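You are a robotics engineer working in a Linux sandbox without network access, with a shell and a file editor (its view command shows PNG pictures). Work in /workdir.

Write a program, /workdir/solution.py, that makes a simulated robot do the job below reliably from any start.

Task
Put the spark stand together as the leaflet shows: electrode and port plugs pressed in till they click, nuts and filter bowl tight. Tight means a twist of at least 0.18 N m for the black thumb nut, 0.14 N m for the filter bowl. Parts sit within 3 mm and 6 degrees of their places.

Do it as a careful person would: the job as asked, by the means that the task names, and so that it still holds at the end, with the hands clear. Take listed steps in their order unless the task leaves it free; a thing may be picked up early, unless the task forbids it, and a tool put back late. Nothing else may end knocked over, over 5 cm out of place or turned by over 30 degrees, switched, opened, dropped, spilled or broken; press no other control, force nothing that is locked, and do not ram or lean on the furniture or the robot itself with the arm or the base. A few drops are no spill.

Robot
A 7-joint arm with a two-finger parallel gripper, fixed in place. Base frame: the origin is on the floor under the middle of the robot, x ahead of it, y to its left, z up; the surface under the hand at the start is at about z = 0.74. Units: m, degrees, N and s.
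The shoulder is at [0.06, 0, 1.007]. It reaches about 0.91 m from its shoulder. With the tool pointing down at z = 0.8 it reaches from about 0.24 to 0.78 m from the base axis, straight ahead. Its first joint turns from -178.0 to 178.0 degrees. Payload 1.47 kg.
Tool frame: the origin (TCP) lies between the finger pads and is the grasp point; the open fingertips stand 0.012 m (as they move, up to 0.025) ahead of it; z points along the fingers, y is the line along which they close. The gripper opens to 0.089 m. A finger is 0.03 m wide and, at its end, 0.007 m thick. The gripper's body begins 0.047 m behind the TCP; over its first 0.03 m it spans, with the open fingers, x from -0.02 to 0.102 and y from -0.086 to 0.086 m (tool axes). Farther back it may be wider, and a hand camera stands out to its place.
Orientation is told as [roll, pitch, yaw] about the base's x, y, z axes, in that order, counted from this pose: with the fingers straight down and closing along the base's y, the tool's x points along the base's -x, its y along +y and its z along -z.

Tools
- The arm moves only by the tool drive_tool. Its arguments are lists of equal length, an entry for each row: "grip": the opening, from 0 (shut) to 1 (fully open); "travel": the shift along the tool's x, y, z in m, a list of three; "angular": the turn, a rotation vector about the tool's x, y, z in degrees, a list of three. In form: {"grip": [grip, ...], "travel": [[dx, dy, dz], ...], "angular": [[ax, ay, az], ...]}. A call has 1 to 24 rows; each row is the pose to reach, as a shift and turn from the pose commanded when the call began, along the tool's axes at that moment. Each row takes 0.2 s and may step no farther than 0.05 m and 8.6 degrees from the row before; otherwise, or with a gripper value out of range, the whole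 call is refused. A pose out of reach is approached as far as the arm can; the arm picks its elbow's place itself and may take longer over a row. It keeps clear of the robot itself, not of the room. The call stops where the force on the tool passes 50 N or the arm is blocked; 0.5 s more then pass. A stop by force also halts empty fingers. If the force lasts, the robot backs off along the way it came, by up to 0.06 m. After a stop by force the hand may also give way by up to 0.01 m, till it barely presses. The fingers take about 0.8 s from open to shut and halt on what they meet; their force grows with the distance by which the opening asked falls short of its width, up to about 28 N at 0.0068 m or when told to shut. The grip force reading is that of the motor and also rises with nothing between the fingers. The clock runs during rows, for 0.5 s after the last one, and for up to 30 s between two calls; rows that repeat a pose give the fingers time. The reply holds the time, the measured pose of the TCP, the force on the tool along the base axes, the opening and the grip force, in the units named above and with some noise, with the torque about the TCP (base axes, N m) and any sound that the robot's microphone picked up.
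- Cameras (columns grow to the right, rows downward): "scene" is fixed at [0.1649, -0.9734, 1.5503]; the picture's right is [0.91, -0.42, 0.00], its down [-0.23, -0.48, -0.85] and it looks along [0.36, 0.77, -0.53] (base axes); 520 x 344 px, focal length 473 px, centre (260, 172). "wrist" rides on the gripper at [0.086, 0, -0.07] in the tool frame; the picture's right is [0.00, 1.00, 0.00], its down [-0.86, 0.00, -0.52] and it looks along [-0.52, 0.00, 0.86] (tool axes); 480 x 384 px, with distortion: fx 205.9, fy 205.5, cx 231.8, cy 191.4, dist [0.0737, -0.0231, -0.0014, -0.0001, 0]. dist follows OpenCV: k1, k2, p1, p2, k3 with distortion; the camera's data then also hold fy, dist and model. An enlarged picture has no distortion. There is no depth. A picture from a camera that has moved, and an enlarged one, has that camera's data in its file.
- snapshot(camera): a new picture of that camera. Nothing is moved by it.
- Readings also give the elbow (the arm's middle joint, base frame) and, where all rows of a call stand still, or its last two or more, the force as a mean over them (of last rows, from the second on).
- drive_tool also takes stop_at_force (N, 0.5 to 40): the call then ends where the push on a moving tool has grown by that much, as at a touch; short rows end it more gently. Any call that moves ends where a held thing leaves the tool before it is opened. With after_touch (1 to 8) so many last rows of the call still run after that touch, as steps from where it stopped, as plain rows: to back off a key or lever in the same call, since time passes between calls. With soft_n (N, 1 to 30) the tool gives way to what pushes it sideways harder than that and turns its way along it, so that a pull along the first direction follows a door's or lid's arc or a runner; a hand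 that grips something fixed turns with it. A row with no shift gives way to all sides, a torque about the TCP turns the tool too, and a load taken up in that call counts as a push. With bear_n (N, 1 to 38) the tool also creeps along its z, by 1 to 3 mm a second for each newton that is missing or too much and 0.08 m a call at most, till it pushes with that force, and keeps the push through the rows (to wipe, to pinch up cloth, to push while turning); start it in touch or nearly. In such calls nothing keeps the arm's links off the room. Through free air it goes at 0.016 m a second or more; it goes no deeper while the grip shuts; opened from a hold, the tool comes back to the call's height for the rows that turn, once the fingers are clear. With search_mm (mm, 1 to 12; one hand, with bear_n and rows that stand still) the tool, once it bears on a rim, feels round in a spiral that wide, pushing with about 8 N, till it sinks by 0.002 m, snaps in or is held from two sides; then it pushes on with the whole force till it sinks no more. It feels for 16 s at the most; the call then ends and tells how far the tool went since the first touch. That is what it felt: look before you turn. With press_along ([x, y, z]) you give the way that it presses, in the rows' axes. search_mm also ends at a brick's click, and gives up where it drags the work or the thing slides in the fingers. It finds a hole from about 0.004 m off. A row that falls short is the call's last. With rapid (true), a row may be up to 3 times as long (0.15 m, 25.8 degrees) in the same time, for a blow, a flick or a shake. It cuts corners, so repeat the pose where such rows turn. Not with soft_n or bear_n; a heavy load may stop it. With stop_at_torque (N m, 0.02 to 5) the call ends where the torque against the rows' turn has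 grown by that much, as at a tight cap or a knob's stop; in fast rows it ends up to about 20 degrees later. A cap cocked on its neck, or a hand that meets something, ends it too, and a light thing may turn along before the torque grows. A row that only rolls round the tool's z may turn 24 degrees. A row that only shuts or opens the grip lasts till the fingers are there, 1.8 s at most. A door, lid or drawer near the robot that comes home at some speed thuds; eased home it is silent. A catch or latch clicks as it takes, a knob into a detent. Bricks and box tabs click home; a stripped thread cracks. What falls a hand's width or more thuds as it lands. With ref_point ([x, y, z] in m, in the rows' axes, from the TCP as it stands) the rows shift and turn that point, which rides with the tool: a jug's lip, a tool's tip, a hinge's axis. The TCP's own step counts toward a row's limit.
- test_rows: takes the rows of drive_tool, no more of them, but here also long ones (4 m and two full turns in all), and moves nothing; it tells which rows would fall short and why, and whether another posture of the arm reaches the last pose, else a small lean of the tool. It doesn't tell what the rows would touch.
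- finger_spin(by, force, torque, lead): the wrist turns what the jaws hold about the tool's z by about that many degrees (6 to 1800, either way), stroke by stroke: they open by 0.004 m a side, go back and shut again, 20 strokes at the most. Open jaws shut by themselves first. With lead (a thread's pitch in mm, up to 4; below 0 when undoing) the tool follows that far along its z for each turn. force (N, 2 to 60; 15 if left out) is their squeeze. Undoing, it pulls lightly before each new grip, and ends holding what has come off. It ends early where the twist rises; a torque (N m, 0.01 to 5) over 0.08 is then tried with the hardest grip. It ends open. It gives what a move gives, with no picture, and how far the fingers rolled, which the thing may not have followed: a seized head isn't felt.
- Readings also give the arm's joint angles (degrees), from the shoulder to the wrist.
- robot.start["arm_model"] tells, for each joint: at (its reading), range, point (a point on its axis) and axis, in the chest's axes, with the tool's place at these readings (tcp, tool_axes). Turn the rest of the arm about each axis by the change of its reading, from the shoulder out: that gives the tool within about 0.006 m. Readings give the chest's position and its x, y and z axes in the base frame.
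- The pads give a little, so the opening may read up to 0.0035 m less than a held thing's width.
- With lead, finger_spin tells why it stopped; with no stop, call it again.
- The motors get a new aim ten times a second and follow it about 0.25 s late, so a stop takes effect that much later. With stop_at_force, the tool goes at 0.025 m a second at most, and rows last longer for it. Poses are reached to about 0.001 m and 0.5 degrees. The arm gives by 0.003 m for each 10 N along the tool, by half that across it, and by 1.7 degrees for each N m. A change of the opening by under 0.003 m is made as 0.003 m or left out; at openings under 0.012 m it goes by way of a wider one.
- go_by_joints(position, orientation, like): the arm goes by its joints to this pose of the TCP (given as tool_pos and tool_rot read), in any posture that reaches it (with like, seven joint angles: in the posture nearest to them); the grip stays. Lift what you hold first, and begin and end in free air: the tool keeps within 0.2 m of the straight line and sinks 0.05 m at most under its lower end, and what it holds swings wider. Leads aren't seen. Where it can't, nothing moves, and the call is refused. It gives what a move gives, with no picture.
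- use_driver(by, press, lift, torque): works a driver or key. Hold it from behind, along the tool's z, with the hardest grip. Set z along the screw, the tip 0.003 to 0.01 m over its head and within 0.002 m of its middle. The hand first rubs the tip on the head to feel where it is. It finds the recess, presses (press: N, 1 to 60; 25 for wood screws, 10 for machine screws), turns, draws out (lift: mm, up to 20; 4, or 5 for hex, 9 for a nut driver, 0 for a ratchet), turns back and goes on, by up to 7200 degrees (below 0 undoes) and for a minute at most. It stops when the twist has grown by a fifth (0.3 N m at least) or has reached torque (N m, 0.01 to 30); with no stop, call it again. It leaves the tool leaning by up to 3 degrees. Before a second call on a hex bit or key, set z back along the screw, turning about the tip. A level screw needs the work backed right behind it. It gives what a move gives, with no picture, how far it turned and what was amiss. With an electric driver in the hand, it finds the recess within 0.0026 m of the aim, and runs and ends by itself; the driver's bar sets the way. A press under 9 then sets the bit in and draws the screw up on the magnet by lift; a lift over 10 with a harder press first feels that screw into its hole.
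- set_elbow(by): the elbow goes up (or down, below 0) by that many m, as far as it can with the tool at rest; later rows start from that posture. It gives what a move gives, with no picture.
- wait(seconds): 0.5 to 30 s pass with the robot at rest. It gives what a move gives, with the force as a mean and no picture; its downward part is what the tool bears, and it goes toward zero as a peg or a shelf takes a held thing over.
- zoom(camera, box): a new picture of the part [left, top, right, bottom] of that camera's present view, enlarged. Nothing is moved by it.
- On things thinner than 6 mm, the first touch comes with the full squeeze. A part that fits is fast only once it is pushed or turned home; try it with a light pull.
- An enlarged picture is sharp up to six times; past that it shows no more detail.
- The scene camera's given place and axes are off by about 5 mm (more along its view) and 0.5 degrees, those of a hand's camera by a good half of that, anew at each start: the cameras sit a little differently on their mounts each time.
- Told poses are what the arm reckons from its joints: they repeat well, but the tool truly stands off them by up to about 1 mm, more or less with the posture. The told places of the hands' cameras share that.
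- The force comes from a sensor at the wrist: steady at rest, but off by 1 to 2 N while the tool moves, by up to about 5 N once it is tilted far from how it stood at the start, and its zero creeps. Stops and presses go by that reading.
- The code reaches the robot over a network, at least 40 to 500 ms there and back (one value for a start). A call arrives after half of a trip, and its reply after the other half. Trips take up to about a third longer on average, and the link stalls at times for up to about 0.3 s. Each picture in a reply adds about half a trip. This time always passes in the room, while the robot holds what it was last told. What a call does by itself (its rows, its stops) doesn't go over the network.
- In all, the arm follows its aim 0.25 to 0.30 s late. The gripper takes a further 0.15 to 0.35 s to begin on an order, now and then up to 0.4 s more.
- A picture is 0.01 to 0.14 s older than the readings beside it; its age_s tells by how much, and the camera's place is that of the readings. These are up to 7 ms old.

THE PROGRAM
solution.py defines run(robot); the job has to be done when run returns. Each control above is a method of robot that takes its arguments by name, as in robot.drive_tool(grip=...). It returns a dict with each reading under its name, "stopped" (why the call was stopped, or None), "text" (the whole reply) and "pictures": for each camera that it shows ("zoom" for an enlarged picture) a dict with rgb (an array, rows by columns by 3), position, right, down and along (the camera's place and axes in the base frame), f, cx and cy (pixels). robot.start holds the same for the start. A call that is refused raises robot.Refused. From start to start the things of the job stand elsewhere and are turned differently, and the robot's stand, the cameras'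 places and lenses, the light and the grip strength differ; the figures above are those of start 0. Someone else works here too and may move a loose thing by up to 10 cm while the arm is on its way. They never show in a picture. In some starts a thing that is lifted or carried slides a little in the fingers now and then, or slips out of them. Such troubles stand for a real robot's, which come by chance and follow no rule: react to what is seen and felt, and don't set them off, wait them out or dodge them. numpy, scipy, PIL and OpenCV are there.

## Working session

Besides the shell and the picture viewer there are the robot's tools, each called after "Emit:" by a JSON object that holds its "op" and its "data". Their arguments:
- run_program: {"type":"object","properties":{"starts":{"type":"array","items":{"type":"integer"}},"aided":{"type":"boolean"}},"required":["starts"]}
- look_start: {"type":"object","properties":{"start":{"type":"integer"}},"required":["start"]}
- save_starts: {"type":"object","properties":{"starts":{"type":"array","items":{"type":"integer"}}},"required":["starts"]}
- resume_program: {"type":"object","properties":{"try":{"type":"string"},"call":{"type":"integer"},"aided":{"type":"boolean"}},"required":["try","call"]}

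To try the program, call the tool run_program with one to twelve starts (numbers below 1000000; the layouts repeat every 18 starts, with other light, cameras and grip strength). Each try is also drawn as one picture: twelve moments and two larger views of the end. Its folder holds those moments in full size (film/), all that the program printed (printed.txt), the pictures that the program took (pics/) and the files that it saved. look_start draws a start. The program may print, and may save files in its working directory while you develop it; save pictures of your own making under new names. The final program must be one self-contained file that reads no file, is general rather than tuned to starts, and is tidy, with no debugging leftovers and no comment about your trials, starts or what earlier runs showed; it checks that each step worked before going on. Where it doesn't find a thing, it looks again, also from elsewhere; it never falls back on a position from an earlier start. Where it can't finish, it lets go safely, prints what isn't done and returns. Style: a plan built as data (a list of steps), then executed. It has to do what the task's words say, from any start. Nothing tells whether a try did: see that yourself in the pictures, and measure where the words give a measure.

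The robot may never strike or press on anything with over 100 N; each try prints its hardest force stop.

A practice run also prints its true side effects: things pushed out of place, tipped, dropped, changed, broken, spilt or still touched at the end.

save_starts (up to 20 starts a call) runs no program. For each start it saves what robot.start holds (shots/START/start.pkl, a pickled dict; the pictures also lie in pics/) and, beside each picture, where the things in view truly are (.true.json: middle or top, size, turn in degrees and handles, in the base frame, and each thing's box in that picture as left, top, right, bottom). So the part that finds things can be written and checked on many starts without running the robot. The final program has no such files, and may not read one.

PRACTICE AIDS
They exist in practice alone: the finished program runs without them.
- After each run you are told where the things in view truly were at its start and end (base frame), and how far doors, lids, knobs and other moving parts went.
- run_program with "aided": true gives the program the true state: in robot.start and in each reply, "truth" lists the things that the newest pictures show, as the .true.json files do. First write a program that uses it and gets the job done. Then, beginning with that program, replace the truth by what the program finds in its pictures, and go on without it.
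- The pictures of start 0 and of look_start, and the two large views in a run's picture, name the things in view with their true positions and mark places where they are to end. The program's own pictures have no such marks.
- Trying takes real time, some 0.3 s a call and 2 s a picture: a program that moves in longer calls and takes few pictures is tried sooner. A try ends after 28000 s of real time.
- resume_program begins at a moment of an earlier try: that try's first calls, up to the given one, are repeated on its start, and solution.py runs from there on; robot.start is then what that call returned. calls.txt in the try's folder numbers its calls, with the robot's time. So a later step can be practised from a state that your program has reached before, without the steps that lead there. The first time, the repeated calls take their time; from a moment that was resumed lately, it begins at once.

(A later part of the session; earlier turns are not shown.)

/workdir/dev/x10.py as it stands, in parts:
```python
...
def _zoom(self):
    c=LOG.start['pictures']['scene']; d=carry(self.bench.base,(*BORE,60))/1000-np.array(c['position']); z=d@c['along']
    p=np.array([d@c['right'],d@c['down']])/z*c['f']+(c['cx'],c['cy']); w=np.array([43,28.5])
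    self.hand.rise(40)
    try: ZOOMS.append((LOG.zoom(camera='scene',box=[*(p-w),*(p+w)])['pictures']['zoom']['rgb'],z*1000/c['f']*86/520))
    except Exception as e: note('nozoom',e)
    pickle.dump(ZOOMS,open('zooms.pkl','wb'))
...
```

View /workdir/runs/053_start86/film.png

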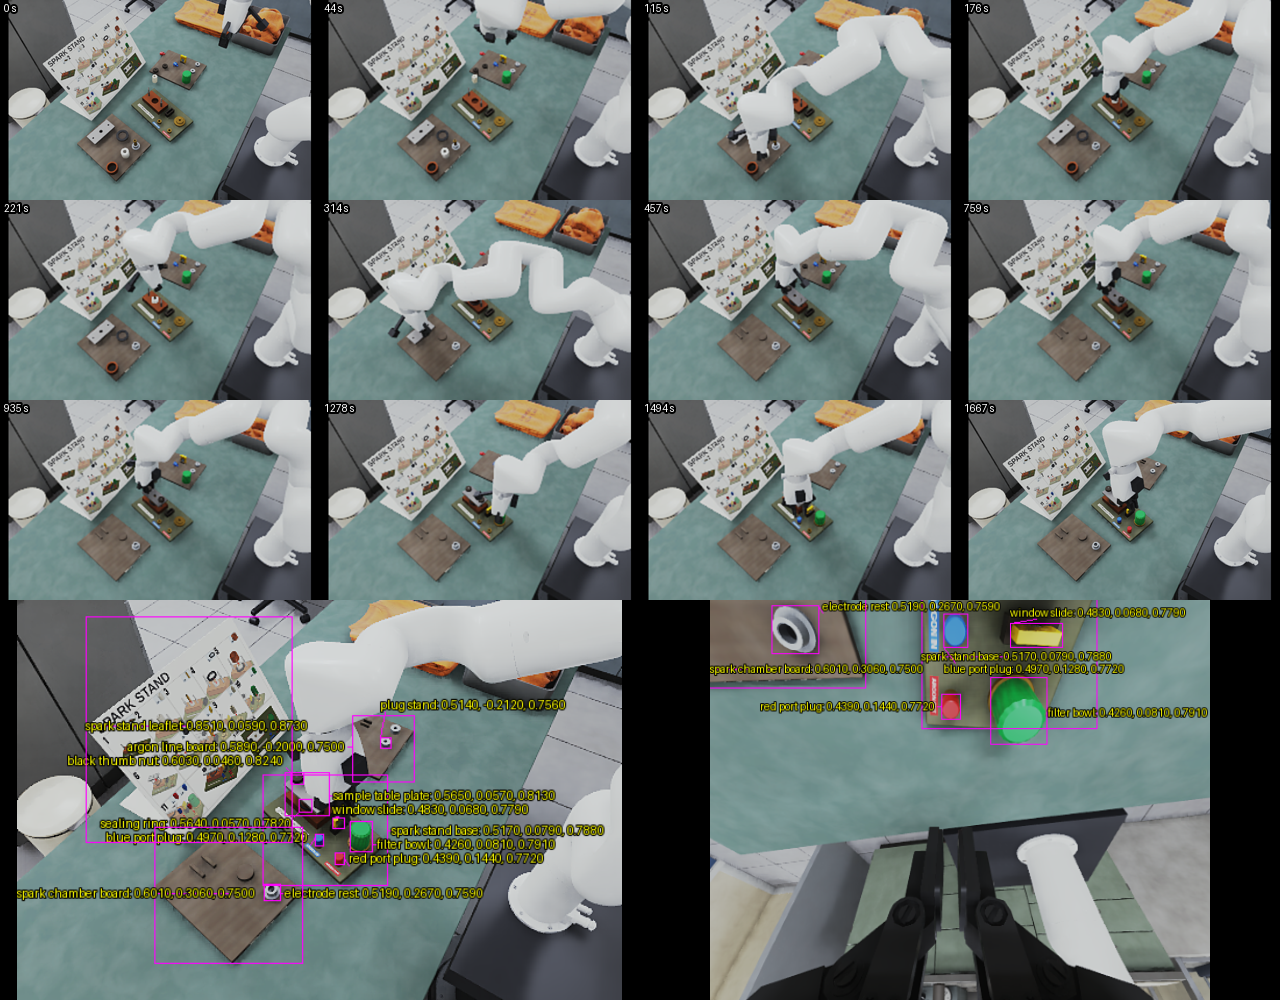

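```bash
cd /workdir && ls runs/053_start86/pics | tail -12; ls runs/053_start86/pics | wc -l; ls runs/053_start98/pics | wc -l; ls runs/053_start98/pics | head -8; cat runs/053_start98/pics/$(ls runs/053_start98/pics | grep json | sed -n 30p); awk '$2>330 && $2<480' runs/053_start98/calls.txt | awk '{printf "%s:%s:%s ", $1,$2,$4} END{print ""}'; echo; awk '$2>1150 && $2<1420' runs/053_start98/calls.txt | awk '{printf "%s:%s:%s ", $1,$2,$4} END{print ""}'
```

```text
777_zoom.json
777_zoom.png
785_zoom.json
785_zoom.png
790_zoom.json
790_zoom.png
792_zoom.json
792_zoom.png
803_zoom.json
803_zoom.png
805_zoom.json
805_zoom.png
264
318
000_scene.json
000_scene.png
000_wrist.json
000_wrist.png
004_zoom.json
004_zoom.png
005_zoom.json
005_zoom.png
{"position": [0.6054, -0.024, 0.9656], "right": [-0.8929, -0.4502, 0.0035], "down": [-0.4501, 0.8928, 0.0144], "along": [-0.0097, 0.0112, -0.9999], "f": 709.2, "cx": 239.1, "cy": 247.5, "age_s": 0.029}134:333.1:drive_tool 135:333.2:zoom 136:335.5:drive_tool 137:336.8:drive_tool 138:339.1:drive_tool 139:340.4:drive_tool 140:342.0:drive_tool 141:343.3:drive_tool 142:346.5:drive_tool 143:346.7:zoom 144:351.6:drive_tool 145:351.8:zoom 146:371.8:drive_tool 147:372.0:zoom 148:375.2:drive_tool 149:375.4:zoom 150:384.9:drive_tool 151:388.3:drive_tool 152:388.4:zoom 153:390.7:drive_tool 154:392.1:drive_tool 155:394.3:drive_tool 156:395.6:drive_tool 157:399.8:drive_tool 158:399.9:zoom 159:401.1:zoom 160:402.7:drive_tool 161:404.0:drive_tool 162:409.3:drive_tool 163:410.6:drive_tool 164:411.9:drive_tool 165:413.3:drive_tool 166:415.0:drive_tool 167:416.3:drive_tool 168:418.9:drive_tool 169:419.1:zoom 170:423.0:drive_tool 171:423.2:zoom 172:428.1:drive_tool 173:428.3:zoom 174:433.1:drive_tool 175:433.3:zoom 176:441.2:drive_tool 177:443.5:drive_tool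 178:443.7:zoom 179:446.0:drive_tool 180:447.3:drive_tool 181:449.0:drive_tool 182:450.3:drive_tool 183:453.5:drive_tool 184:453.6:zoom 185:454.3:zoom 186:455.9:drive_tool 187:457.3:drive_tool 188:459.0:drive_tool 189:461.3:drive_tool 190:466.0:drive_tool 191:467.5:drive_tool 192:468.8:drive_tool 193:471.6:drive_tool 194:471.8:zoom 195:474.3:drive_tool 196:474.5:zoom 197:477.1:drive_tool 198:477.3:zoom 199:479.7:drive_tool 

452:1151.2:drive_tool 453:1152.7:drive_tool 454:1154.0:drive_tool 455:1155.3:drive_tool 456:1156.6:drive_tool 457:1157.9:drive_tool 458:1159.3:drive_tool 459:1160.6:drive_tool 460:1161.9:drive_tool 461:1163.2:drive_tool 462:1164.5:drive_tool 463:1165.9:drive_tool 464:1167.2:drive_tool 465:1168.5:drive_tool 466:1169.8:drive_tool 467:1171.2:drive_tool 468:1172.5:drive_tool 469:1173.8:drive_tool 470:1175.1:drive_tool 471:1176.4:drive_tool 472:1177.8:drive_tool 473:1179.1:drive_tool 474:1180.4:drive_tool 475:1181.7:drive_tool 476:1183.0:drive_tool 477:1184.3:drive_tool 478:1185.7:drive_tool 479:1187.4:drive_tool 480:1190.3:drive_tool 481:1192.4:drive_tool 482:1193.8:drive_tool 483:1195.5:drive_tool 484:1197.0:drive_tool 485:1198.3:drive_tool 486:1199.6:drive_tool 487:1201.0:drive_tool 488:1202.3:drive_tool 489:1203.6:drive_tool 490:1204.9:drive_tool 491:1206.2:drive_tool 492:1207.8:drive_tool 493:1209.5:drive_tool 494:1211.6:drive_tool 495:1213.0:drive_tool 496:1214.7:drive_tool 497:1216.2:drive_tool 498:1217.5:drive_tool 499:1218.8:drive_tool 500:1220.1:drive_tool 501:1221.5:drive_tool 502:1222.8:drive_tool 503:1224.2:drive_tool 504:1225.5:drive_tool 505:1226.8:drive_tool 506:1228.5:drive_tool 507:1230.7:drive_tool 508:1232.8:drive_tool 509:1234.1:drive_tool 510:1235.7:drive_tool 511:1237.2:drive_tool 512:1238.5:drive_tool 513:1239.8:drive_tool 514:1241.2:drive_tool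 515:1242.5:drive_tool 516:1243.8:drive_tool 517:1245.1:drive_tool 518:1246.4:drive_tool 519:1247.8:drive_tool 520:1249.1:drive_tool 521:1250.4:drive_tool 522:1251.7:drive_tool 523:1253.0:drive_tool 524:1254.4:drive_tool 525:1255.7:drive_tool 526:1257.2:drive_tool 527:1260.2:drive_tool 528:1260.4:zoom 529:1264.9:drive_tool 530:1265.1:zoom 531:1271.4:drive_tool 532:1271.6:zoom 533:1274.0:drive_tool 534:1275.4:drive_tool 535:1277.1:drive_tool 536:1278.4:drive_tool 537:1283.1:drive_tool 538:1283.3:zoom 539:1283.8:zoom 540:1286.2:drive_tool 541:1287.5:drive_tool 542:1288.8:drive_tool 543:1289.9:drive_tool 544:1291.1:drive_tool 545:1293.5:drive_tool 546:1295.8:drive_tool 547:1300.6:drive_tool 548:1303.0:drive_tool 549:1304.3:drive_tool 550:1304.5:zoom 551:1304.9:zoom 552:1306.7:drive_tool 553:1309.7:drive_tool 554:1309.9:zoom 555:1311.1:drive_tool 556:1315.2:drive_tool 557:1316.9:drive_tool 558:1318.3:drive_tool 559:1322.6:drive_tool 560:1322.8:zoom 561:1323.6:zoom 562:1324.1:zoom 563:1327.1:drive_tool 564:1327.3:zoom 565:1330.9:drive_tool 566:1331.1:zoom 567:1334.3:drive_tool 568:1334.5:zoom 569:1340.2:drive_tool 570:1344.3:drive_tool 571:1344.5:zoom 572:1347.5:drive_tool 573:1347.7:zoom 574:1356.1:drive_tool 575:1356.3:zoom 576:1359.7:drive_tool 577:1359.9:zoom 578:1365.6:drive_tool 579:1365.8:zoom 580:1368.4:drive_tool 581:1368.6:zoom 582:1377.7:drive_tool 583:1377.8:zoom 584:1381.1:drive_tool 585:1381.2:zoom 586:1388.6:drive_tool 587:1389.5:drive_tool 588:1389.7:zoom 589:1391.5:drive_tool 590:1392.8:drive_tool 591:1394.5:drive_tool 592:1395.9:drive_tool 593:1401.0:drive_tool 594:1401.1:zoom 595:1402.4:drive_tool 596:1405.6:drive_tool 597:1407.1:drive_tool 598:1408.4:drive_tool 599:1411.6:drive_tool 600:1411.8:zoom 601:1414.7:drive_tool 602:1414.8:zoom 603:1417.7:drive_tool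 604:1417.9:zoom 
```

```bash
cd /workdir && cat src/90_plan.py; ls dev | head -100
```

```text
# ---------------------------------------------------------------------------
# The plan, and carrying it out.
# ---------------------------------------------------------------------------

@dataclass(frozen=True)
class Click:
    """Press on the part's shoulder, at this height over its foot, with the fingers this far apart."""

    shoulder: float
    opening: int


@dataclass(frozen=True)
class Screw:
    """Run the part down a thread of this length and pitch, until it is this far short of home."""

    thread: float
    pitch: float
    short: float


@dataclass(frozen=True)
class Fit:
    """One part to fit. Heights are those of the part's foot over the table."""

    kind: Kind
    at: tuple               # its place on the base
    mouth: float            # where it first meets its seat
    home: float             # where it ends
    drop: float = 0.0       # how far over its seat it is let go, to leave room for the fingertips
    push: tuple = None      # a sideways push on the base that takes up its play before it is let go
    click: Click = None
    screw: Screw = None

    @property
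    def rest(self):
        """Where it comes to rest under its own weight."""
        return self.home + (self.screw.thread if self.screw else 1.0 if self.click else 0.0)

    def __str__(self):
        return f"fit the {self.kind.name}"


@dataclass(frozen=True)
class Tighten:
    """Screwed parts to turn up by turns, through rising twists, until each holds the twist it needs (N m)."""

    fits: tuple
    twists: tuple
    needs: float

    def __str__(self):
        return "tighten the " + self.fits[0].kind.name + "s" * (len(self.fits) > 1)


@dataclass(frozen=True)
class TakeOff:
    """A fitted part to take off again and put aside."""

    fit: Fit

    def __str__(self):
        return f"take off the {self.fit.kind.name}"


@dataclass(frozen=True)
class PressAgain:
    """A fitted part that has popped out, to press home once more."""

    fit: Fit

    def __str__(self):
        return f"press the {self.fit.kind.name} home again"


# The nuts drag the plate sideways as they bite, the way that the leading one turns, and the ring under it
# would then lever the electrode out. So the first nut leads, and the plate is set on that side beforehand.
FIT_NUTS = (Fit(NUT, STUDS[0], mouth=95.5, home=77, screw=Screw(thread=6, pitch=1, short=0.3)),
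            Fit(NUT, STUDS[1], mouth=95.5, home=77, screw=Screw(thread=6, pitch=1, short=0.38)))
FIT_ELECTRODE = Fit(ELECTRODE, BORE, mouth=56, home=23, click=Click(shoulder=45, opening=8))
FIT_BOWL = Fit(BOWL, FILTER_HEAD, mouth=67, home=24, screw=Screw(thread=6, pitch=2, short=0.3))
CLOSE_CHAMBER = [
    Fit(CHAMBER_RING, BORE, mouth=56, home=45),
    Fit(PLATE, BORE, mouth=95.5, home=69, push=(0, -2)),
    *FIT_NUTS,
    Tighten(FIT_NUTS, twists=(0.1, 0.35), needs=0.18),
]
PLAN = [
    Fit(INSULATOR, BORE, mouth=40, home=22),
    FIT_ELECTRODE,
    Fit(SEAL, BORE, mouth=56, home=40, drop=3),
    *CLOSE_CHAMBER,
    Fit(SLIDE, SLOT, mouth=36, home=18),
    Fit(CARTRIDGE, FILTER_HEAD, mouth=43, home=31),
    FIT_BOWL,
    Tighten((FIT_BOWL,), twists=(0.24,), needs=0.14),
    Fit(BLUE_PLUG, PORT_IN, mouth=28.2, home=18, click=Click(shoulder=28, opening=0)),
    Fit(RED_PLUG, PORT_OUT, mouth=28.2, home=18, click=Click(shoulder=28, opening=0)),
]
RESEAT_ELECTRODE = PressAgain(FIT_ELECTRODE)
REWORKS = 3
ATTEMPTS = 9
TIGHTENINGS = 3
CLOSE_ENOUGH = 1.8


class Fitter:
    """Does the steps of the plan."""

    def __init__(self, robot, plan):
        self.arm = Arm(robot)
        self.eye = Eye(self.arm)
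        self.bench = Bench(self.eye, [step.kind for step in plan if isinstance(step, Fit)])
        self.hand = Hand(self.bench)
        self.last_seen = None
        self.unturned = False       # whether the part that was last put on has yet to be turned

    def look_round(self):
        self.bench.surveyed = False
        self.bench.find_fixed_things()
        self.bench.calibrate()
        self.bench.survey([place[:3, 3] for _, place in self.bench.boards])
        self.bench.surveyed = True

    def seat(self, step, height):
        return self.bench.base @ pose((*step.at, height))

    def at_home(self, step):
        return Part(step.kind, self.seat(step, step.home))

    def in_seat(self, step, part):
        """Whether a part stands in its seat, if not yet home."""
        local = inverse(self.bench.base) @ part.place
        return (norm(local[:2, 3] - step.at) < 2.5 and local[2, 3] < step.rest + 2.2
                and attitude_gap(step.kind, local, np.eye(4)) < 8)

    def fetch(self, step):
        """Gets the part into the hand in a grasp that fits it, standing it up first if need be.

        Gives the hand's stance at the seat, or None if the part is there already.
        """
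        kind, hand = step.kind, self.hand
        for _ in range(7):
            part = self.bench.locate(kind, self.last_seen)
            note("found", part.middle.round(1), round(part.tilt), round(part.merit, 2))
            if self.in_seat(step, part):
                return None
            relief = self.bench.relief(without=part)
            taking = Reach(self.arm, equivalents(kind, part.place), relief, GAPS)
            seating = Reach(self.arm, equivalents(kind, self.seat(step, step.rest + step.drop)), relief, (12, 7))
            move = plan_move(kind, taking, seating, hand.trusted(SEATING.get(kind, SLIGHT)))
            if move:
                note("move", move[0].slant, [round(m.cost) for m in move])
                hand.take(part, *move[:2])
                return move[2]
            if not (hand.shift(part) or hand.make_room(part) or hand.coax(part)):
                raise Setback(f"the fingers cannot get at the {kind.name}")
        raise Setback(f"the {kind.name} would not stand up")

    def sight_base(self, step):
        """The pose of the base, fitted to a picture from where the hand is if enough of it shows there."""
        hand, bench = self.hand, self.bench
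        view = self.eye.picture(self.seat(step, step.home)[:3, 3], 210)
        blocked = None
        if hand.kind:
            blocked = cv2.dilate(view.silhouette(hand.kind.shape.pieces, view.from_world @ view.tool @ hand.held),
                                 np.ones((11, 11)))
        cover = Relief(bench.assembly(), bench.table)
        if len(Sight(BASE, view, lambda _: (bench.base, view.camera), cover, blocked).samples(None)[0]) < 80:
            note("unseen")
            return bench.base
        base, support = fit_standing(BASE, bench.base, [view], (2.5, 1.6, 1.1, 0.8, 0.6), (2, 2, 0.5, 1),
                                     cover=cover, blocked=blocked)
        note("base", (carry(base, (*step.at, 0)) - carry(bench.base, (*step.at, 0))).round(1), round(bearing(base[:3, 0]) - bearing(bench.base[:3, 0]), 2), round(support, 2))
        if support < 0.35:
            bench.surveyed = False
            raise Setback("the base is not where it was")
        return base

    def drift(self, step):
        """How far the seat, as seen from here, is off its known place."""
        return carry(self.sight_base(step), (*step.at, 0)) - self.seat(step, 0)[:3, 3]

    def insert(self, step, stance):
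        """Brings the held part over its seat, lines it up by eye, lowers it and lets go."""
        arm, hand = self.arm, self.hand
        depth = step.mouth - step.rest - step.drop
        arm.travel(shifted(stance.tool, Z * (depth + 9)), self.bench.relief(), hand.load())
        for _ in range(4):
            hand.see_held()
            seat = self.sight_base(step) @ pose((*step.at, step.rest + step.drop))
            goal = hand.tool_for(seat, stance.tool)
            foot = carry(inverse(goal), seat[:3, 3])
            arm.line_up(shifted(goal, Z * (depth + 3)), foot)
            note("miss", (carry(arm.tool, foot) - seat[:3, 3])[:2].round(2))
            if self.lower(goal[2, 3]) < max(depth - 8, CLOSE_ENOUGH) and hand.holding():
                if step.push:
                    for move in (2 * Z, self.bench.base[:3, :2] @ step.push, -2 * Z):
                        arm.glide(shifted(arm.aim, move))
                        note("push", arm.force)
                return hand.let_go(stance.opening)
            hand.rise(goal[2, 3] + depth + 9 - arm.tool[2, 3])
        raise Setback(f"the {step.kind.name} would not go into its place")

    def lower(self, level):
        """Lowers the tool to a level, easing the part in where it catches; tells how far it fell short."""
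        arm = self.arm
        arm.line(shifted(arm.aim, Z * (level - 3 - arm.aim[2, 3])), step=1.5, stop_at_force=4)
        note("left", round(arm.tool[2, 3] - level, 1))
        searched = False
        while arm.tool[2, 3] > level + CLOSE_ENOUGH and self.hand.holding():
            before = arm.tool[2, 3]
            arm.bear(5, soft_n=1.5)
            note("eased", round(arm.tool[2, 3] - level, 1))
            if arm.tool[2, 3] > before - 1:
                if searched:
                    break
                arm.bear(8, search_mm=3)
                note("searched", round(arm.tool[2, 3] - level, 1))
                searched = True
        return arm.tool[2, 3] - level

    def stance_over(self, step, part, held, opening):
        """The handiest pose of the hand on the axis of a part that stands in its seat."""
        relief = self.bench.relief(without=part)
        places = equivalents(step.kind, self.seat(step, step.rest))
        stance = Reach(self.arm, places, relief, (0,)).best(Grasp(held, opening, 0, 0))
        if stance is None:
            raise Setback(f"the fingers cannot get at the {step.kind.name}")
        return stance

    def clicked(self):
        """Whether the last part that clicks in was heard to snap home, and not to pop out since."""
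        return self.arm.heard.rfind("snap") > self.arm.heard.rfind("pop")

    def popped(self):
        """Whether it was heard to pop out, and not to snap home since."""
        return self.arm.heard.rfind("pop") > self.arm.heard.rfind("snap")

    def press_home(self, step, part):
        """Presses on the part with the fingertips, harder and harder, until it clicks."""
        arm, click = self.arm, step.click
        tips = pose((click.shoulder + fingertip(click.opening)) * Z, TOOL_DOWN)
        stance = self.stance_over(step, part, inverse(tips), click.opening)
        self.hand.hover(part, stance)
        goal = shifted(stance.tool, self.drift(step))
        arm.line_up(shifted(goal, 9 * Z))
        arm.line(shifted(arm.aim, -12 * Z), step=1.5, stop_at_force=4)
        note("touch", round(arm.tool[2, 3] - goal[2, 3], 1))
        if abs(arm.tool[2, 3] - goal[2, 3]) > 3:
            raise Setback(f"the {step.kind.name} does not stand right in its seat")
        for force in (12, 20, 27, 33, 38, 38):
            arm.bear(force, soft_n=3)
            note("press", force, round(arm.tool[2, 3] - goal[2, 3], 1), arm.force, arm.heard)
            if self.clicked():
                break
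        arm.bear(1, soft_n=2)
        arm.set_grip(click.opening + 8)
        self.hand.rise(20)
        if not self.clicked():
            raise Setback(f"the {step.kind.name} did not click")

    def stance_round(self, step, part):
        """Goes over a part that is on its thread; gives the stance from which to turn it."""
        grasp = grasps(step.kind, 0)[0]
        stance = self.stance_over(step, part, grasp.held, round(grasp.width + 12))
        self.hand.hover(part, stance)
        height = part.place[2, 3] - self.seat(step, step.rest)[2, 3]
        return replace(stance, tool=shifted(stance.tool, self.drift(step) + Z * height))

    def run_down(self, step, part):
        """Spins the part down its thread, stopping just short so that it does not yet clamp anything."""
        screw = step.screw
        height = part.place[2, 3] - self.seat(step, step.home)[2, 3]
        at_top = self.unturned or height > screw.thread - 1
        left = 360 * (screw.thread - screw.short if at_top else height - 1) / screw.pitch
        self.hand.descend(self.stance_round(step, part).tool)
        dev_total(part)
        self.unturned = False
        self.arm.spin(max(left, 0), screw.pitch, torque=0.2)
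        note("spun", dev_total(part, left), round(height, 1), round(left))

    def run_off(self, step, part, stance):
        """Undoes a part till it comes off its thread, easing it back where it sticks, and keeps hold of it."""
        screw = step.screw
        Knob(self.hand, part, stance).slacken()
        self.arm.line_up(stance.tool)
        for _ in range(3):
            if "come off" in self.arm.spin(-360 * (screw.thread + 3) / screw.pitch, screw.pitch, torque=0.5):
                return
            self.arm.spin(100, screw.pitch, torque=0.2)
        raise Setback(f"the {step.kind.name} would not come off its thread")

    def tighten(self, step):
        """Turns the parts up by turns, so that they pull down evenly, and tries what each then holds."""
        note("=====", "tighten", step.fits[0].kind.name)
        parts = [self.at_home(fit) for fit in step.fits]
        knobs = [Knob(self.hand, part, self.stance_round(fit, part)) for fit, part in zip(step.fits, parts)]
        for twist, rounds in zip(step.twists, (24, 4)):
            loose = knobs
            for _ in range(rounds):
                loose = [knob for knob in loose if not knob.stroke(twist)]
        if not all(knob.holds(step.needs, step.twists[-1]) for knob in knobs):
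            for knob in knobs:
                knob.slacken()
            raise Setback(f"a twist of {step.needs} N m is not held")

    def seen_in_seat(self, step, part):
        """Looks whether the part is in its seat, and if so, how high it stands there."""
        self.hand.rise(20)
        top = self.seat(step, step.home + step.kind.height)[:3, 3]
        views = self.eye.look(top, 2 * step.kind.shape.reach + 50, 150, self.bench.relief(), 2)
        for view in views:
            keep("seat", view, kind=step.kind.name, base=self.bench.base)
        fits = [fit_standing(step.kind.shape, self.seat(step, height), views, (1.6, 1.1, 0.8, 0.6),
                             (0.5, 0.5, 2, 0.5), cover=self.bench.relief(without=part))
                for height in np.arange(step.home, step.rest + 5, 2.0)]
        place, support = max(fits, key=lambda found: found[1])
        note("seat", (inverse(self.seat(step, step.home)) @ place)[:3, 3].round(1), round(support, 2))
        if support > 0.45:
            part.place = place
        return support > 0.45

    def check_seated(self, step, part, highest):
        """Makes sure that the part stands in its seat, and no higher than it should."""
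        if not (self.seen_in_seat(step, part) and step.home - 2.5 < part.place[2, 3] - self.bench.table < highest):
            raise Setback(f"the {step.kind.name} does not sit right in its place")

    def fit_part(self, step):
        """Fits a part, from wherever it is now."""
        note("=====", step.kind.name)
        stance = self.fetch(step)
        if stance:
            self.unturned = True
        if stance and step.click:
            self.arm.heard = ""
        part = self.insert(step, stance) if stance else next(
            part for part in self.bench.known(step.kind) if self.in_seat(step, part))
        self.last_seen = part.middle
        if step.screw or step.click:
            self.check_seated(step, part, step.rest + 2.8)
            (self.run_down if step.screw else self.press_home)(step, part)
        self.check_seated(step, part, step.home + 2.2)
        self.bench.loose.remove(part)
        self.bench.wanted.remove(step.kind)
        self.bench.fitted[step] = Part(step.kind, pose((*step.at, step.home)))
        self.last_seen = None

    def take_off(self, step):
        """Takes a part out of its seat, if it is still there, and stands it on the table."""
        fit, hand, part = step.fit, self.hand, self.at_home(step.fit)
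        note("=====", "off", fit.kind.name)
        if self.seen_in_seat(fit, part):
            grasp, stance = grasps(fit.kind, 0)[0], self.stance_round(fit, part)
            if fit.screw:
                self.run_off(fit, part, stance)
                hand.lift(part, grasp.held)
            else:
                hand.take(part, grasp, stance)
            hand.rise(fit.mouth - fit.home)
            hand.put_aside()
        del self.bench.fitted[fit]
        self.bench.wanted.append(fit.kind)

    def press_again(self, step):
        note("=====", "again", step.fit.kind.name)
        part = self.at_home(step.fit)
        self.press_home(step.fit, part)
        self.check_seated(step.fit, part, step.fit.home + 2.2)

    def free_hand(self):
        """Leaves the hand empty and clear of things, whatever it was doing."""
        arm, hand = self.arm, self.hand
        arm.lose_aim()
        hand.rise(60 if hand.holding() else 30)
        if hand.holding():
            hand.put_aside()
        elif hand.kind:
            self.last_seen, hand.kind = hand.lost_at(), None

    def persist(self, step):
        """Does a step, starting afresh after each setback; tells whether it got done."""
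        actions = {Fit: self.fit_part, Tighten: self.tighten, TakeOff: self.take_off, PressAgain: self.press_again}
        self.hand.slants_used = []
        for attempt in range(TIGHTENINGS if isinstance(step, Tighten) else ATTEMPTS):
            try:
                if attempt:
                    self.free_hand()
                if not self.bench.surveyed or attempt in (3, 6):
                    self.look_round()
                actions[type(step)](step)
                return True
            except (Setback, self.arm.robot.Refused) as setback:
                print(f"Setback in the step to {step}: {setback}")
                note("SETBACK", setback)
        return False

    def stand_back(self):
        """Lets go of whatever is still held and lifts the hand well clear."""
        for _ in range(2):
            with contextlib.suppress(Setback, self.arm.robot.Refused):
                self.free_hand()
        self.arm.set_grip(FULL_OPENING if self.hand.kind else self.arm.grip)
        self.hand.rise(TABLE_HEIGHT + 220 - self.arm.tool[2, 3])


def rework(done):
    """The steps that open the chamber as far as it is closed, press the electrode in anew and close it again."""
    closing = [step for step in CLOSE_CHAMBER if step in done]
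    return [TakeOff(step) for step in reversed(closing) if isinstance(step, Fit)] + [RESEAT_ELECTRODE] + closing


def refit(fits):
    """The steps that take screwed parts off and put them on anew, so that they pull down evenly."""
    return [TakeOff(fit) for fit in reversed(fits)] + list(fits)


def run(robot):
    fitter, left, done, reworks = Fitter(robot, PLAN), list(PLAN), [], 0
    while left and reworks <= REWORKS:
        extra = []
        if fitter.persist(left[0]):
            done.append(left.pop(0))
            print("Done:", done[-1])
        elif isinstance(left[0], Tighten):
            extra = refit(left[0].fits)
        else:
            break
        if fitter.popped() and RESEAT_ELECTRODE not in left:
            print("The electrode was heard to pop out.")
            extra = rework(done)
        if extra:
            left = extra + left
            done, reworks = [step for step in done if step not in left], reworks + 1
    fitter.stand_back()
    if left:
        print("Not done:", ", ".join(map(str, left)))
base.py
baseD.pkl
baseD2.pkl
br.sh
bump.py
cal.pkl
collect.py
colours.pkl
colours.py
final.py
final_a.py
final_b.py
final_c.py
hold.py
kp.py
ld.py
lg.sh
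log.py
mbase.py
mbase2.py
measure.py
mont.py
mparts.py
nutlab.py
reg.py
reg2.py
s69.pkl
sec.sh
src_017
src_032
src_040
src_045
src_048
src_053
st.sh
stat.py
sub.py
t1.py
t10.py
t2.py
t20.py
t21.py
t22.py
t23.py
t24.py
t25.py
t26.py
t27.py
t28.py
t29.py
t3.py
t4.py
t5.py
t6.py
t7.py
t8.py
t9.py
tri.py
x1.py
x10.py
x11.py
x12.py
x13.py
x14.py
x15.py
x16.py
x2.py
x3.py
x4.py
x5.py
x6.py
x7.py
x8.py
x9.py
z.png
```

```bash
cd /workdir && cat > dev/t30.py <<'E'
import sys,glob,os
from PIL import Image, ImageDraw
def sheet(files,labels,out,cols,w=320):
    ims=[Image.open(f).convert('RGB') for f in files]
    rows=(len(ims)+cols-1)//cols
    S=Image.new('RGB',(cols*w,rows*w))
    for i,(im,l) in enumerate(zip(ims,labels)):
        im.thumbnail((w,w)); ImageDraw.Draw(im).text((3,3),l,fill=(255,255,0)); S.paste(im,((i%cols)*w,(i//cols)*w))
    S.save(out)
r=sys.argv[1]; lo,hi=int(sys.argv[2]),int(sys.argv[3])
fs=[f for f in sorted(glob.glob(f'runs/{r}/pics/*_zoom.png')) if lo<=int(os.path.basename(f)[:3])<=hi]
sheet(fs,[os.path.basename(f)[:3] for f in fs],sys.argv[4],int(sys.argv[5]),int(sys.argv[6]))
E
python3 dev/t30.py 053_start98 528 600 dev/v98.png 6 220; python3 dev/t30.py 053_start86 500 600 dev/v86.png 6 220
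```

```text
(no output)
```

View /workdir/dev/v98.png

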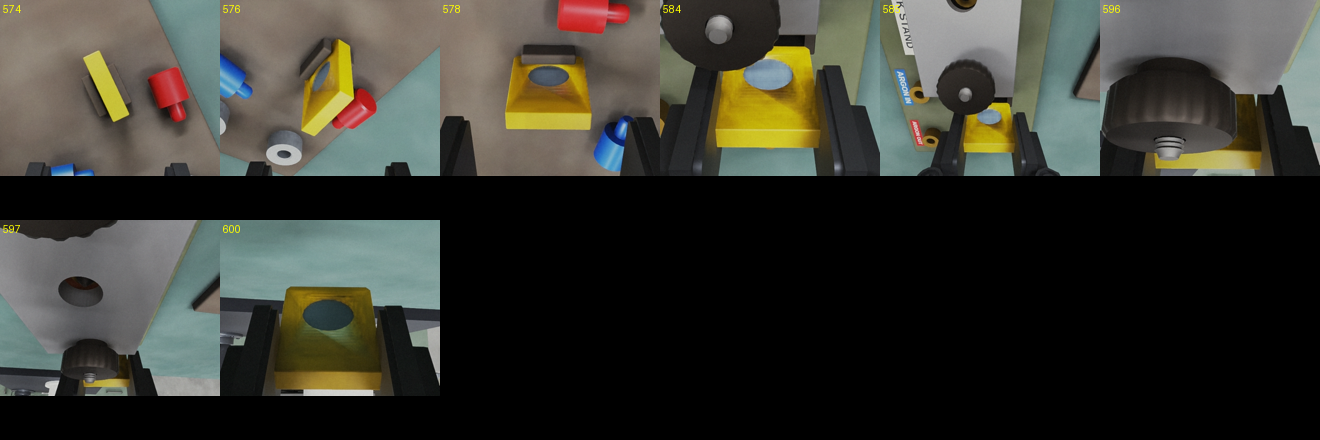

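View /workdir/dev/v86.png

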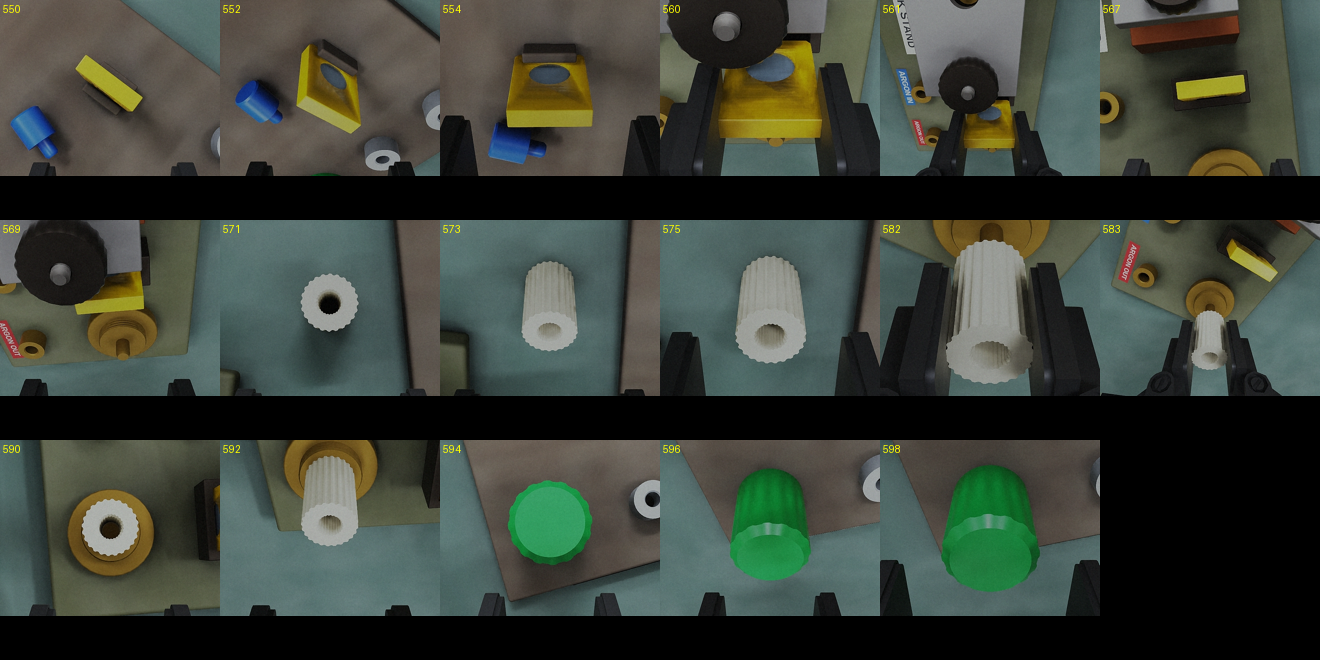

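```bash
cd /workdir && for n in 578 584 585 596 597 600; do cat runs/053_start98/pics/${n}_zoom.json; echo; done; for n in 560 561; do cat runs/053_start86/pics/${n}_zoom.json; echo; done; cat src/50_arm.py
```

```text
{"position": [0.6492, -0.3784, 0.8995], "right": [-0.9997, -0.024, -0.0004], "down": [-0.0208, 0.8567, 0.5153], "along": [-0.012, 0.5152, -0.8571], "f": 793.9, "cx": 239.1, "cy": 135.7, "age_s": 0.021}
{"position": [0.6167, -0.0447, 0.9049], "right": [0.1631, -0.9866, 0.0006], "down": [-0.8424, -0.1389, 0.5207], "along": [-0.5136, -0.0854, -0.8538], "f": 801.4, "cx": 237.7, "cy": 31.4, "age_s": 0.04}
{"position": [0.6168, -0.0447, 0.905], "right": [0.163, -0.9866, 0.0006], "down": [-0.8425, -0.1389, 0.5206], "along": [-0.5135, -0.0854, -0.8539], "f": 392.2, "cx": 239.3, "cy": 190.3, "age_s": 0.044}
{"position": [0.6493, -0.0348, 0.8555], "right": [0.179, -0.9838, -0.0024], "down": [-0.4944, -0.092, 0.8643], "along": [-0.8506, -0.1536, -0.5029], "f": 821.4, "cx": 237.7, "cy": 71.1, "age_s": 0.042}
{"position": [0.6493, -0.0347, 0.8555], "right": [0.1791, -0.9838, -0.0024], "down": [-0.4944, -0.0921, 0.8643], "along": [-0.8505, -0.1536, -0.503], "f": 355.4, "cx": 233.1, "cy": 235.4, "age_s": 0.035}
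{"position": [0.5852, 0.1584, 0.81], "right": [0.2621, -0.9651, -0.0009], "down": [-0.2937, -0.0807, 0.9525], "along": [-0.9193, -0.2494, -0.3045], "f": 822.1, "cx": 237.8, "cy": 72.8, "age_s": 0.03}
{"position": [0.5664, 0.0458, 0.9065], "right": [-0.2628, -0.9648, -0.0028], "down": [-0.8239, 0.2229, 0.521], "along": [-0.5022, 0.1393, -0.8535], "f": 774.6, "cx": 243.8, "cy": 38.1, "age_s": 0.016}
{"position": [0.5665, 0.0458, 0.9067], "right": [-0.2629, -0.9648, -0.0029], "down": [-0.8241, 0.2229, 0.5208], "along": [-0.5019, 0.1393, -0.8536], "f": 383.2, "cx": 240.2, "cy": 193.1, "age_s": 0.018}
# ---------------------------------------------------------------------------
# The arm and the room it moves in.
# ---------------------------------------------------------------------------

OUT_OF_REACH = "out of reach"


class Setback(Exception):
    """Something did not go as meant; the step is looked at and tried afresh."""


class Relief:
    """Height map of the table and of what stands on it."""

    CELL, BORDER = 1.5, 90.0

    def __init__(self, things, table):
        pieces = [carry(place, piece) for shape, place in things for piece in shape.pieces]
        spread = np.vstack(pieces or [np.zeros((1, 3))])[:, :2]
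        self.origin = spread.min(0) - self.BORDER
        columns, rows = ((spread.max(0) + self.BORDER - self.origin) / self.CELL).astype(int)
        heights = np.full((rows, columns), table, np.float32)
        for piece in sorted(pieces, key=lambda p: p[:, 2].max()):
            cells = np.rint((piece[:, :2] - self.origin) / self.CELL).astype(np.int32)
            cv2.fillConvexPoly(heights, cv2.convexHull(cells), float(piece[:, 2].max()))
        self.table, self.grown = table, {0: heights}

    def height(self, points, margin=0):
        """The height of the highest thing within the margin of each point."""
        if margin not in self.grown:
            size = 2 * round(margin / self.CELL) + 1
            form = cv2.MORPH_ELLIPSE if margin < 20 else cv2.MORPH_RECT
            self.grown[margin] = cv2.dilate(self.grown[0], cv2.getStructuringElement(form, (size, size)))
        heights = self.grown[margin]
        cells = np.rint((points[..., :2] - self.origin) / self.CELL).astype(int)
        return heights[cells[..., 1].clip(0, heights.shape[0] - 1), cells[..., 0].clip(0, heights.shape[1] - 1)]

    def level_round(self, spot):
        """The height of the ground close round a spot, whatever peg or stud stands on the spot itself."""
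        return float(np.median(self.height(spot + 12.5 * np.array([heading(a) for a in range(0, 360, 40)]))))

    def hides(self, points, eye):
        """Which of the points the map hides from the eye."""
        rays = points[:, None] + unit(eye - points)[:, None] * np.arange(2.0, 90.0, 2.5)[:, None]
        return (rays[..., 2] < self.height(rays) - 0.5).any(1)

    def headroom(self, tools, points, margin, floor=0.0):
        """For each tool pose, by how much points that ride on the tool stay over the map and a floor."""
        result = []
        for tool in tools:
            placed = carry(tool, points)
            result.append((placed[:, 2] - np.maximum(self.height(placed, margin), floor)).min())
        return np.array(result)

    def elbow_room(self, tool, points):
        """How far points on the tool stay from things beside them (coarsely); 0 if they touch."""
        placed, room = carry(tool, points), 0
        for margin in (1.5, 3, 6, 10):
            if (placed[:, 2] - self.height(placed, margin)).min() < 0.9:
                break
            room = margin
        return room


class Kinematics:
    """The arm's joints, for telling which poses it takes with ease."""

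    LOW = np.array([-165.0, -100, -165, 40, -160, -85, -162])
    HIGH = np.array([165.0, 100, 165, 170, 160, 160, 162])

    def __init__(self, start):
        model = start["arm_model"]
        chest = pose(np.multiply(start["chest position"], 1000), np.transpose(start["chest axes"]))
        self.readings = np.array(model["at"])
        self.pivots = carry(chest, np.multiply(model["point"], 1000))
        self.axes = unit(model["axis"]) @ chest[:3, :3].T
        self.tool = chest @ pose(np.multiply(model["tcp"], 1000), squared_up(np.transpose(model["tool_axes"])))
        self.shoulder = self.pivots[0]

    def forward(self, joints):
        """Tool poses, joint pivots and joint axes for many sets of joint angles."""
        count = len(joints)
        rotation, offset = np.tile(np.eye(3), (count, 1, 1)), np.zeros((count, 3))
        pivots, axes = np.zeros((2, count, 7, 3))
        for j in range(7):
            axes[:, j] = rotation @ self.axes[j]
            pivots[:, j] = rotation @ self.pivots[j] + offset
            step = Rotation.from_rotvec(axes[:, j] * (joints[:, j, None] - self.readings[j]), degrees=True)
            rotation = step.as_matrix() @ rotation
            offset = step.apply(offset - pivots[:, j]) + pivots[:, j]
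        tools = np.tile(np.eye(4), (count, 1, 1))
        tools[:, :3, :3] = rotation @ self.tool[:3, :3]
        tools[:, :3, 3] = rotation @ self.tool[:3, 3] + offset
        return tools, pivots, axes

    def solve(self, goals):
        """Elbow-up joint angles for each goal, the pivots, and the degrees left to the nearest limit."""
        goals = np.asarray(goals)
        joints = np.tile([0.0, 25, 0, 90, 0, 65, 0], (len(goals), 1))
        wrists = goals[:, :3, 3] - 200 * goals[:, :3, 2] - self.shoulder
        joints[:, 0] = np.degrees(np.arctan2(wrists[:, 1], wrists[:, 0]))
        joints[:, 6] = wrapped(180 + joints[:, 0] - [yaw_and_tilt(goal)[0] for goal in goals])
        free = [0, 1, 3, 4, 5, 6]
        for _ in range(25):
            tools, pivots, axes = self.forward(joints)
            twist = Rotation.from_matrix(goals[:, :3, :3] @ tools[:, :3, :3].transpose(0, 2, 1)).as_rotvec()
            error = np.c_[goals[:, :3, 3] - tools[:, :3, 3], 300 * twist]
            miss = np.linalg.norm(error, axis=1)
            if miss.max() < 0.5:
                break
            slope = np.concatenate([np.cross(axes, tools[:, None, :3, 3] - pivots), 300 * axes], 2)[:, free]
            damped = slope @ slope.transpose(0, 2, 1) + np.eye(6) * (100 + 30 * miss)[:, None, None]
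            joints[:, free] += np.degrees(np.linalg.solve(damped, slope @ error[..., None])[..., 0]).clip(-25, 25)
            joints[:, 3] = np.maximum(joints[:, 3], 28)
        joints[:, 6] = wrapped(joints[:, 6])
        slack = np.minimum(joints - self.LOW, self.HIGH - joints)
        slack[miss > 2] = -99
        return joints, pivots, slack


def squared_up(matrix):
    u, _, v = np.linalg.svd(matrix)
    return u @ v


def yaw_and_tilt(tool):
    """Splits the tool's attitude into a yaw and a tilt (a rotation vector in the yawed frame)."""
    attitude = tool[:3, :3] @ TOOL_DOWN
    tilt = swing(Z, attitude[:, 2])
    yaw = bearing((tilt.T @ attitude)[:, 0])
    return yaw, turn(-yaw * Z) @ turn_of(tilt)


def between(start, goal, share):
    rotation = turn(turn_of(start[:3, :3].T @ goal[:3, :3]) * share)
    return pose(start[:3, 3] + share * (goal[:3, 3] - start[:3, 3]), start[:3, :3] @ rotation)


def straight(start, goal, step=40.0):
    count = max(norm(goal[:3, 3] - start[:3, 3]) / step, norm(turn_of(inverse(start) @ goal)) / 7.5)
    count = max(1, math.ceil(count))
    return [between(start, goal, (i + 1) / count) for i in range(count)]


class Arm:
    """The robot's controls, in terms of poses."""

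    def __init__(self, robot):
        self.robot = robot
        self.kinematics = Kinematics(robot.start)
        self.heard, self.trail = "", []
        self.take(robot.start)
        self.aim, self.checks = self.tool, 3
        self.grip = self.opening

    def take(self, reply):
        attitude = Rotation.from_euler("xyz", reply["tool_rot"], degrees=True).as_matrix()
        self.tool = pose(np.multiply(reply["tool_pos"], 1000), attitude @ TOOL_DOWN)
        self.joints = np.array(reply["joint angles"])
        self.opening = reply["opening"] * 1000
        self.trail.append((self.tool[:3, 3], self.opening))
        self.force = np.array(reply.get("mean force", reply["wrist_force"]))
        self.torque = np.array(reply["torque"])
        self.heard += str(reply.get("heard") or "")
        return reply

    def follow(self, path, **options):
        """Drives through closely spaced poses; tells why it stopped early, if it did."""
        for first in range(0, len(path), 24):
            rows = [inverse(self.aim) @ goal for goal in path[first:first + 24]]
            reply = self.take(self.robot.drive_tool(
                grip=[min(self.grip / FULL_OPENING, 1.0)] * len(rows),
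                travel=[(row[:3, 3] / 1000).tolist() for row in rows],
                angular=[turn_of(row).tolist() for row in rows], **options))
            last = path[first + len(rows) - 1]
            self.aim = pose(last[:3, 3], squared_up(last[:3, :3]))
            stop = reply["stopped"] or (OUT_OF_REACH if OUT_OF_REACH in reply["text"] else None)
            if stop or "bear_n" in options:
                self.lose_aim()
            if stop:
                return stop
        return None

    def line(self, goal, step=40.0, **options):
        return self.follow(straight(self.aim, goal, step), **options)

    def glide(self, goal):
        """Goes straight to the goal and stays till the arm has come to rest."""
        return self.follow(straight(self.aim, goal) + [goal] * 2)

    def bear(self, force, rows=8, **options):
        """Pushes straight down with a force."""
        down = self.aim[:3, :3].T @ -Z
        return self.follow([self.aim] * rows, bear_n=force, press_along=down.tolist(), **options)

        self.grip = opening
        return self.follow([self.aim] * 2)

    def spin(self, degrees, pitch, torque):
        """Turns what stands between the fingers along its thread; tells why it stopped early, if it did."""
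        sense, left = math.copysign(1, degrees), abs(degrees)
        for _ in range(6):
            if left < 6:
                break
            reply = self.take(self.robot.finger_spin(by=sense * min(left, 1800), force=15, torque=torque,
                                                     lead=sense * pitch))
            self.lose_aim()
            self.grip = self.opening
            if reply["stopped"]:
                return reply["stopped"]
            left -= abs(reply["fingers rolled"])
        return ""

    def lose_aim(self):
        """The robot has changed its commanded pose by itself; the measured one stands in for it."""
        self.aim, self.checks = self.tool, 0

    def check_aim(self):
        """In free air the tool is where it was told to be, so its reading improves the aim."""
        self.checks += 1
        self.aim = between(self.aim, self.tool, max(1 / self.checks, 0.25))

    def line_up(self, goal, point=None):
        """Goes to the goal as nearly as the motors' whole millimetres allow.

        Given a point ahead of the tool, a slight tilt takes up what it is still off sideways.
        """
        reference = np.zeros(3) if point is None else point
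        stop = self.glide(goal)
        for _ in range(3):
            miss = carry(goal, reference) - carry(self.tool, reference)
            if stop or abs(miss).max() < 0.7:
                break
            stop = self.glide(shifted(self.aim, np.where(abs(miss) > 0.6, np.rint(miss), 0)))
        miss = (carry(goal, reference) - carry(self.tool, reference)) * (1, 1, 0)
        if point is not None and not stop and norm(miss) > 0.25:
            lever = self.tool[:3, :3] @ point
            tilt = np.degrees(np.cross(lever, miss) / (lever @ lever)).clip(-1, 1) * (1, 1, 0)
            stop = self.glide(nudged(self.aim, np.r_[0, 0, 0, tilt]))
        return stop

    def skin(self):
        """Points on the hand, with the fingers both as they are and as they are told to be."""
        return np.vstack([hand_skin(opening) for opening in {round(self.opening), round(self.grip)}])

    def ease(self, tools, relief):
        """For each tool pose, its joint angles and how many degrees it is from being awkward."""
        joints, pivots, slack = self.kinematics.solve(tools)
        wrist = np.stack([pivots[:, 5], pivots[:, 6], (pivots[:, 3] + 3 * pivots[:, 5]) / 4], 1)
        low = (wrist[..., 2] - relief.height(wrist, 55)).min(1) < 70
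        return joints, np.where(low, -99, slack.min(1))

    def routes(self, goal):
        """Level ways to the goal, as lists of poses: the direct one, then one nearer to the robot."""
        (yaw, tilt), (end_yaw, end_tilt) = yaw_and_tilt(self.aim), yaw_and_tilt(goal)
        start, end = self.aim[:3, 3], goal[:3, 3]
        joints = self.kinematics.solve([goal])[0][0]
        sweep = wrapped(bearing(end - self.kinematics.shoulder) - bearing(start - self.kinematics.shoulder))
        expected = yaw + sweep - (joints[6] - self.joints[6])
        end_yaw = expected + wrapped(end_yaw - expected)
        first, last = np.r_[start, yaw, tilt], np.r_[end, end_yaw, end_tilt]
        level = np.r_[1, 1, 1, 1, 0, 0, 0]

        def drawn_in(stop):
            out = np.r_[stop[:2], 0.0]
            return np.r_[stop[:3] - unit(out) * (norm(out) - np.clip(norm(out), 420, 560)), stop[3:]] * level

        wide_swing = abs(end_yaw - yaw) > 60 and max(norm(tilt), norm(end_tilt)) > 30
        for stops in ([first, first * level, last * level, last] if wide_swing else [first, last],
                      [first, drawn_in(first), drawn_in(last), last]):
            route = [self.aim]
            for a, b in zip(stops, stops[1:]):
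                count = math.ceil(max(norm((b - a)[:3]) / 35, norm((b - a)[3:]) / 7.5, 1))
                route += [pose(s[:3], turn(Z * s[3]) @ turn(s[4:]) @ TOOL_DOWN)
                          for s in np.linspace(a, b, count + 1)[1:]]
            yield route

    def way(self, goal, relief, load):
        """Poses that lead up, across and down to the goal, clear of any part that may have been moved."""
        body = np.vstack([self.skin(), *load])
        floors = (TALLEST_PART, 0) if norm(goal[:2, 3] - self.aim[:2, 3]) > 60 else (0,)
        choices = []
        for floor, route in itertools.product(floors, self.routes(goal)):
            heights = np.array([p[2, 3] for p in route])
            needed = heights - relief.headroom(route, body, 18, relief.table + floor) + 16
            rising, falling = np.maximum.accumulate(needed), np.maximum.accumulate(needed[::-1])[::-1]
            heights = np.maximum(heights, maximum_filter1d(np.minimum(rising, falling), 7, mode="nearest"))
            route = [shifted(p, Z * (height - p[2, 3])) for p, height in zip(route, heights)]
            choices.append((self.kinematics.solve(route)[2][:, :6].min(), route))
            if choices[-1][0] > -1:
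                break
        path, here = [], self.aim
        for there in max(choices, key=lambda choice: choice[0])[1] + [goal]:
            if not np.allclose(here, there, atol=1e-3):
                path += straight(here, there)
            here = there
        return path + [goal] * 2

    def twisted(self):
        """Whether the shoulder or the wrist has drifted far from the posture that the planning counts on."""
        drift = abs(self.joints - self.kinematics.solve([self.tool])[0][0])
        return drift[2] > 80 or drift[4] > 100

    def untwist(self):
        """Takes up the elbow-up posture anew, high over the near side of the table."""
        ahead = bearing(self.tool[:3, 3])
        clear = pose(heading(ahead) * 480 + Z * (TABLE_HEIGHT + 330), hand_axes(ahead + 180))
        self.line(shifted(self.aim, Z * np.clip(clear[2, 3] - self.aim[2, 3], 0, 90)))
        self.line(pose(clear[:3, 3], self.aim[:3, :3]))
        self.take(self.robot.go_by_joints(
            position=(clear[:3, 3] / 1000).tolist(), orientation=[0.0, 0.0, wrapped(ahead + 180)],
            like=self.kinematics.solve([clear])[0][0].tolist()))
        self.lose_aim()
        note("untwist", self.joints.round())

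    def travel(self, goal, relief, load=()):
        if not load and self.twisted():
            self.untwist()
        stop = self.follow(self.way(goal, relief, load))
        if stop == OUT_OF_REACH:
            self.untwist()
            stop = self.follow(self.way(goal, relief, load))
        if stop:
            raise Setback(f"the arm was stopped on its way: {stop}")
        self.check_aim()
```

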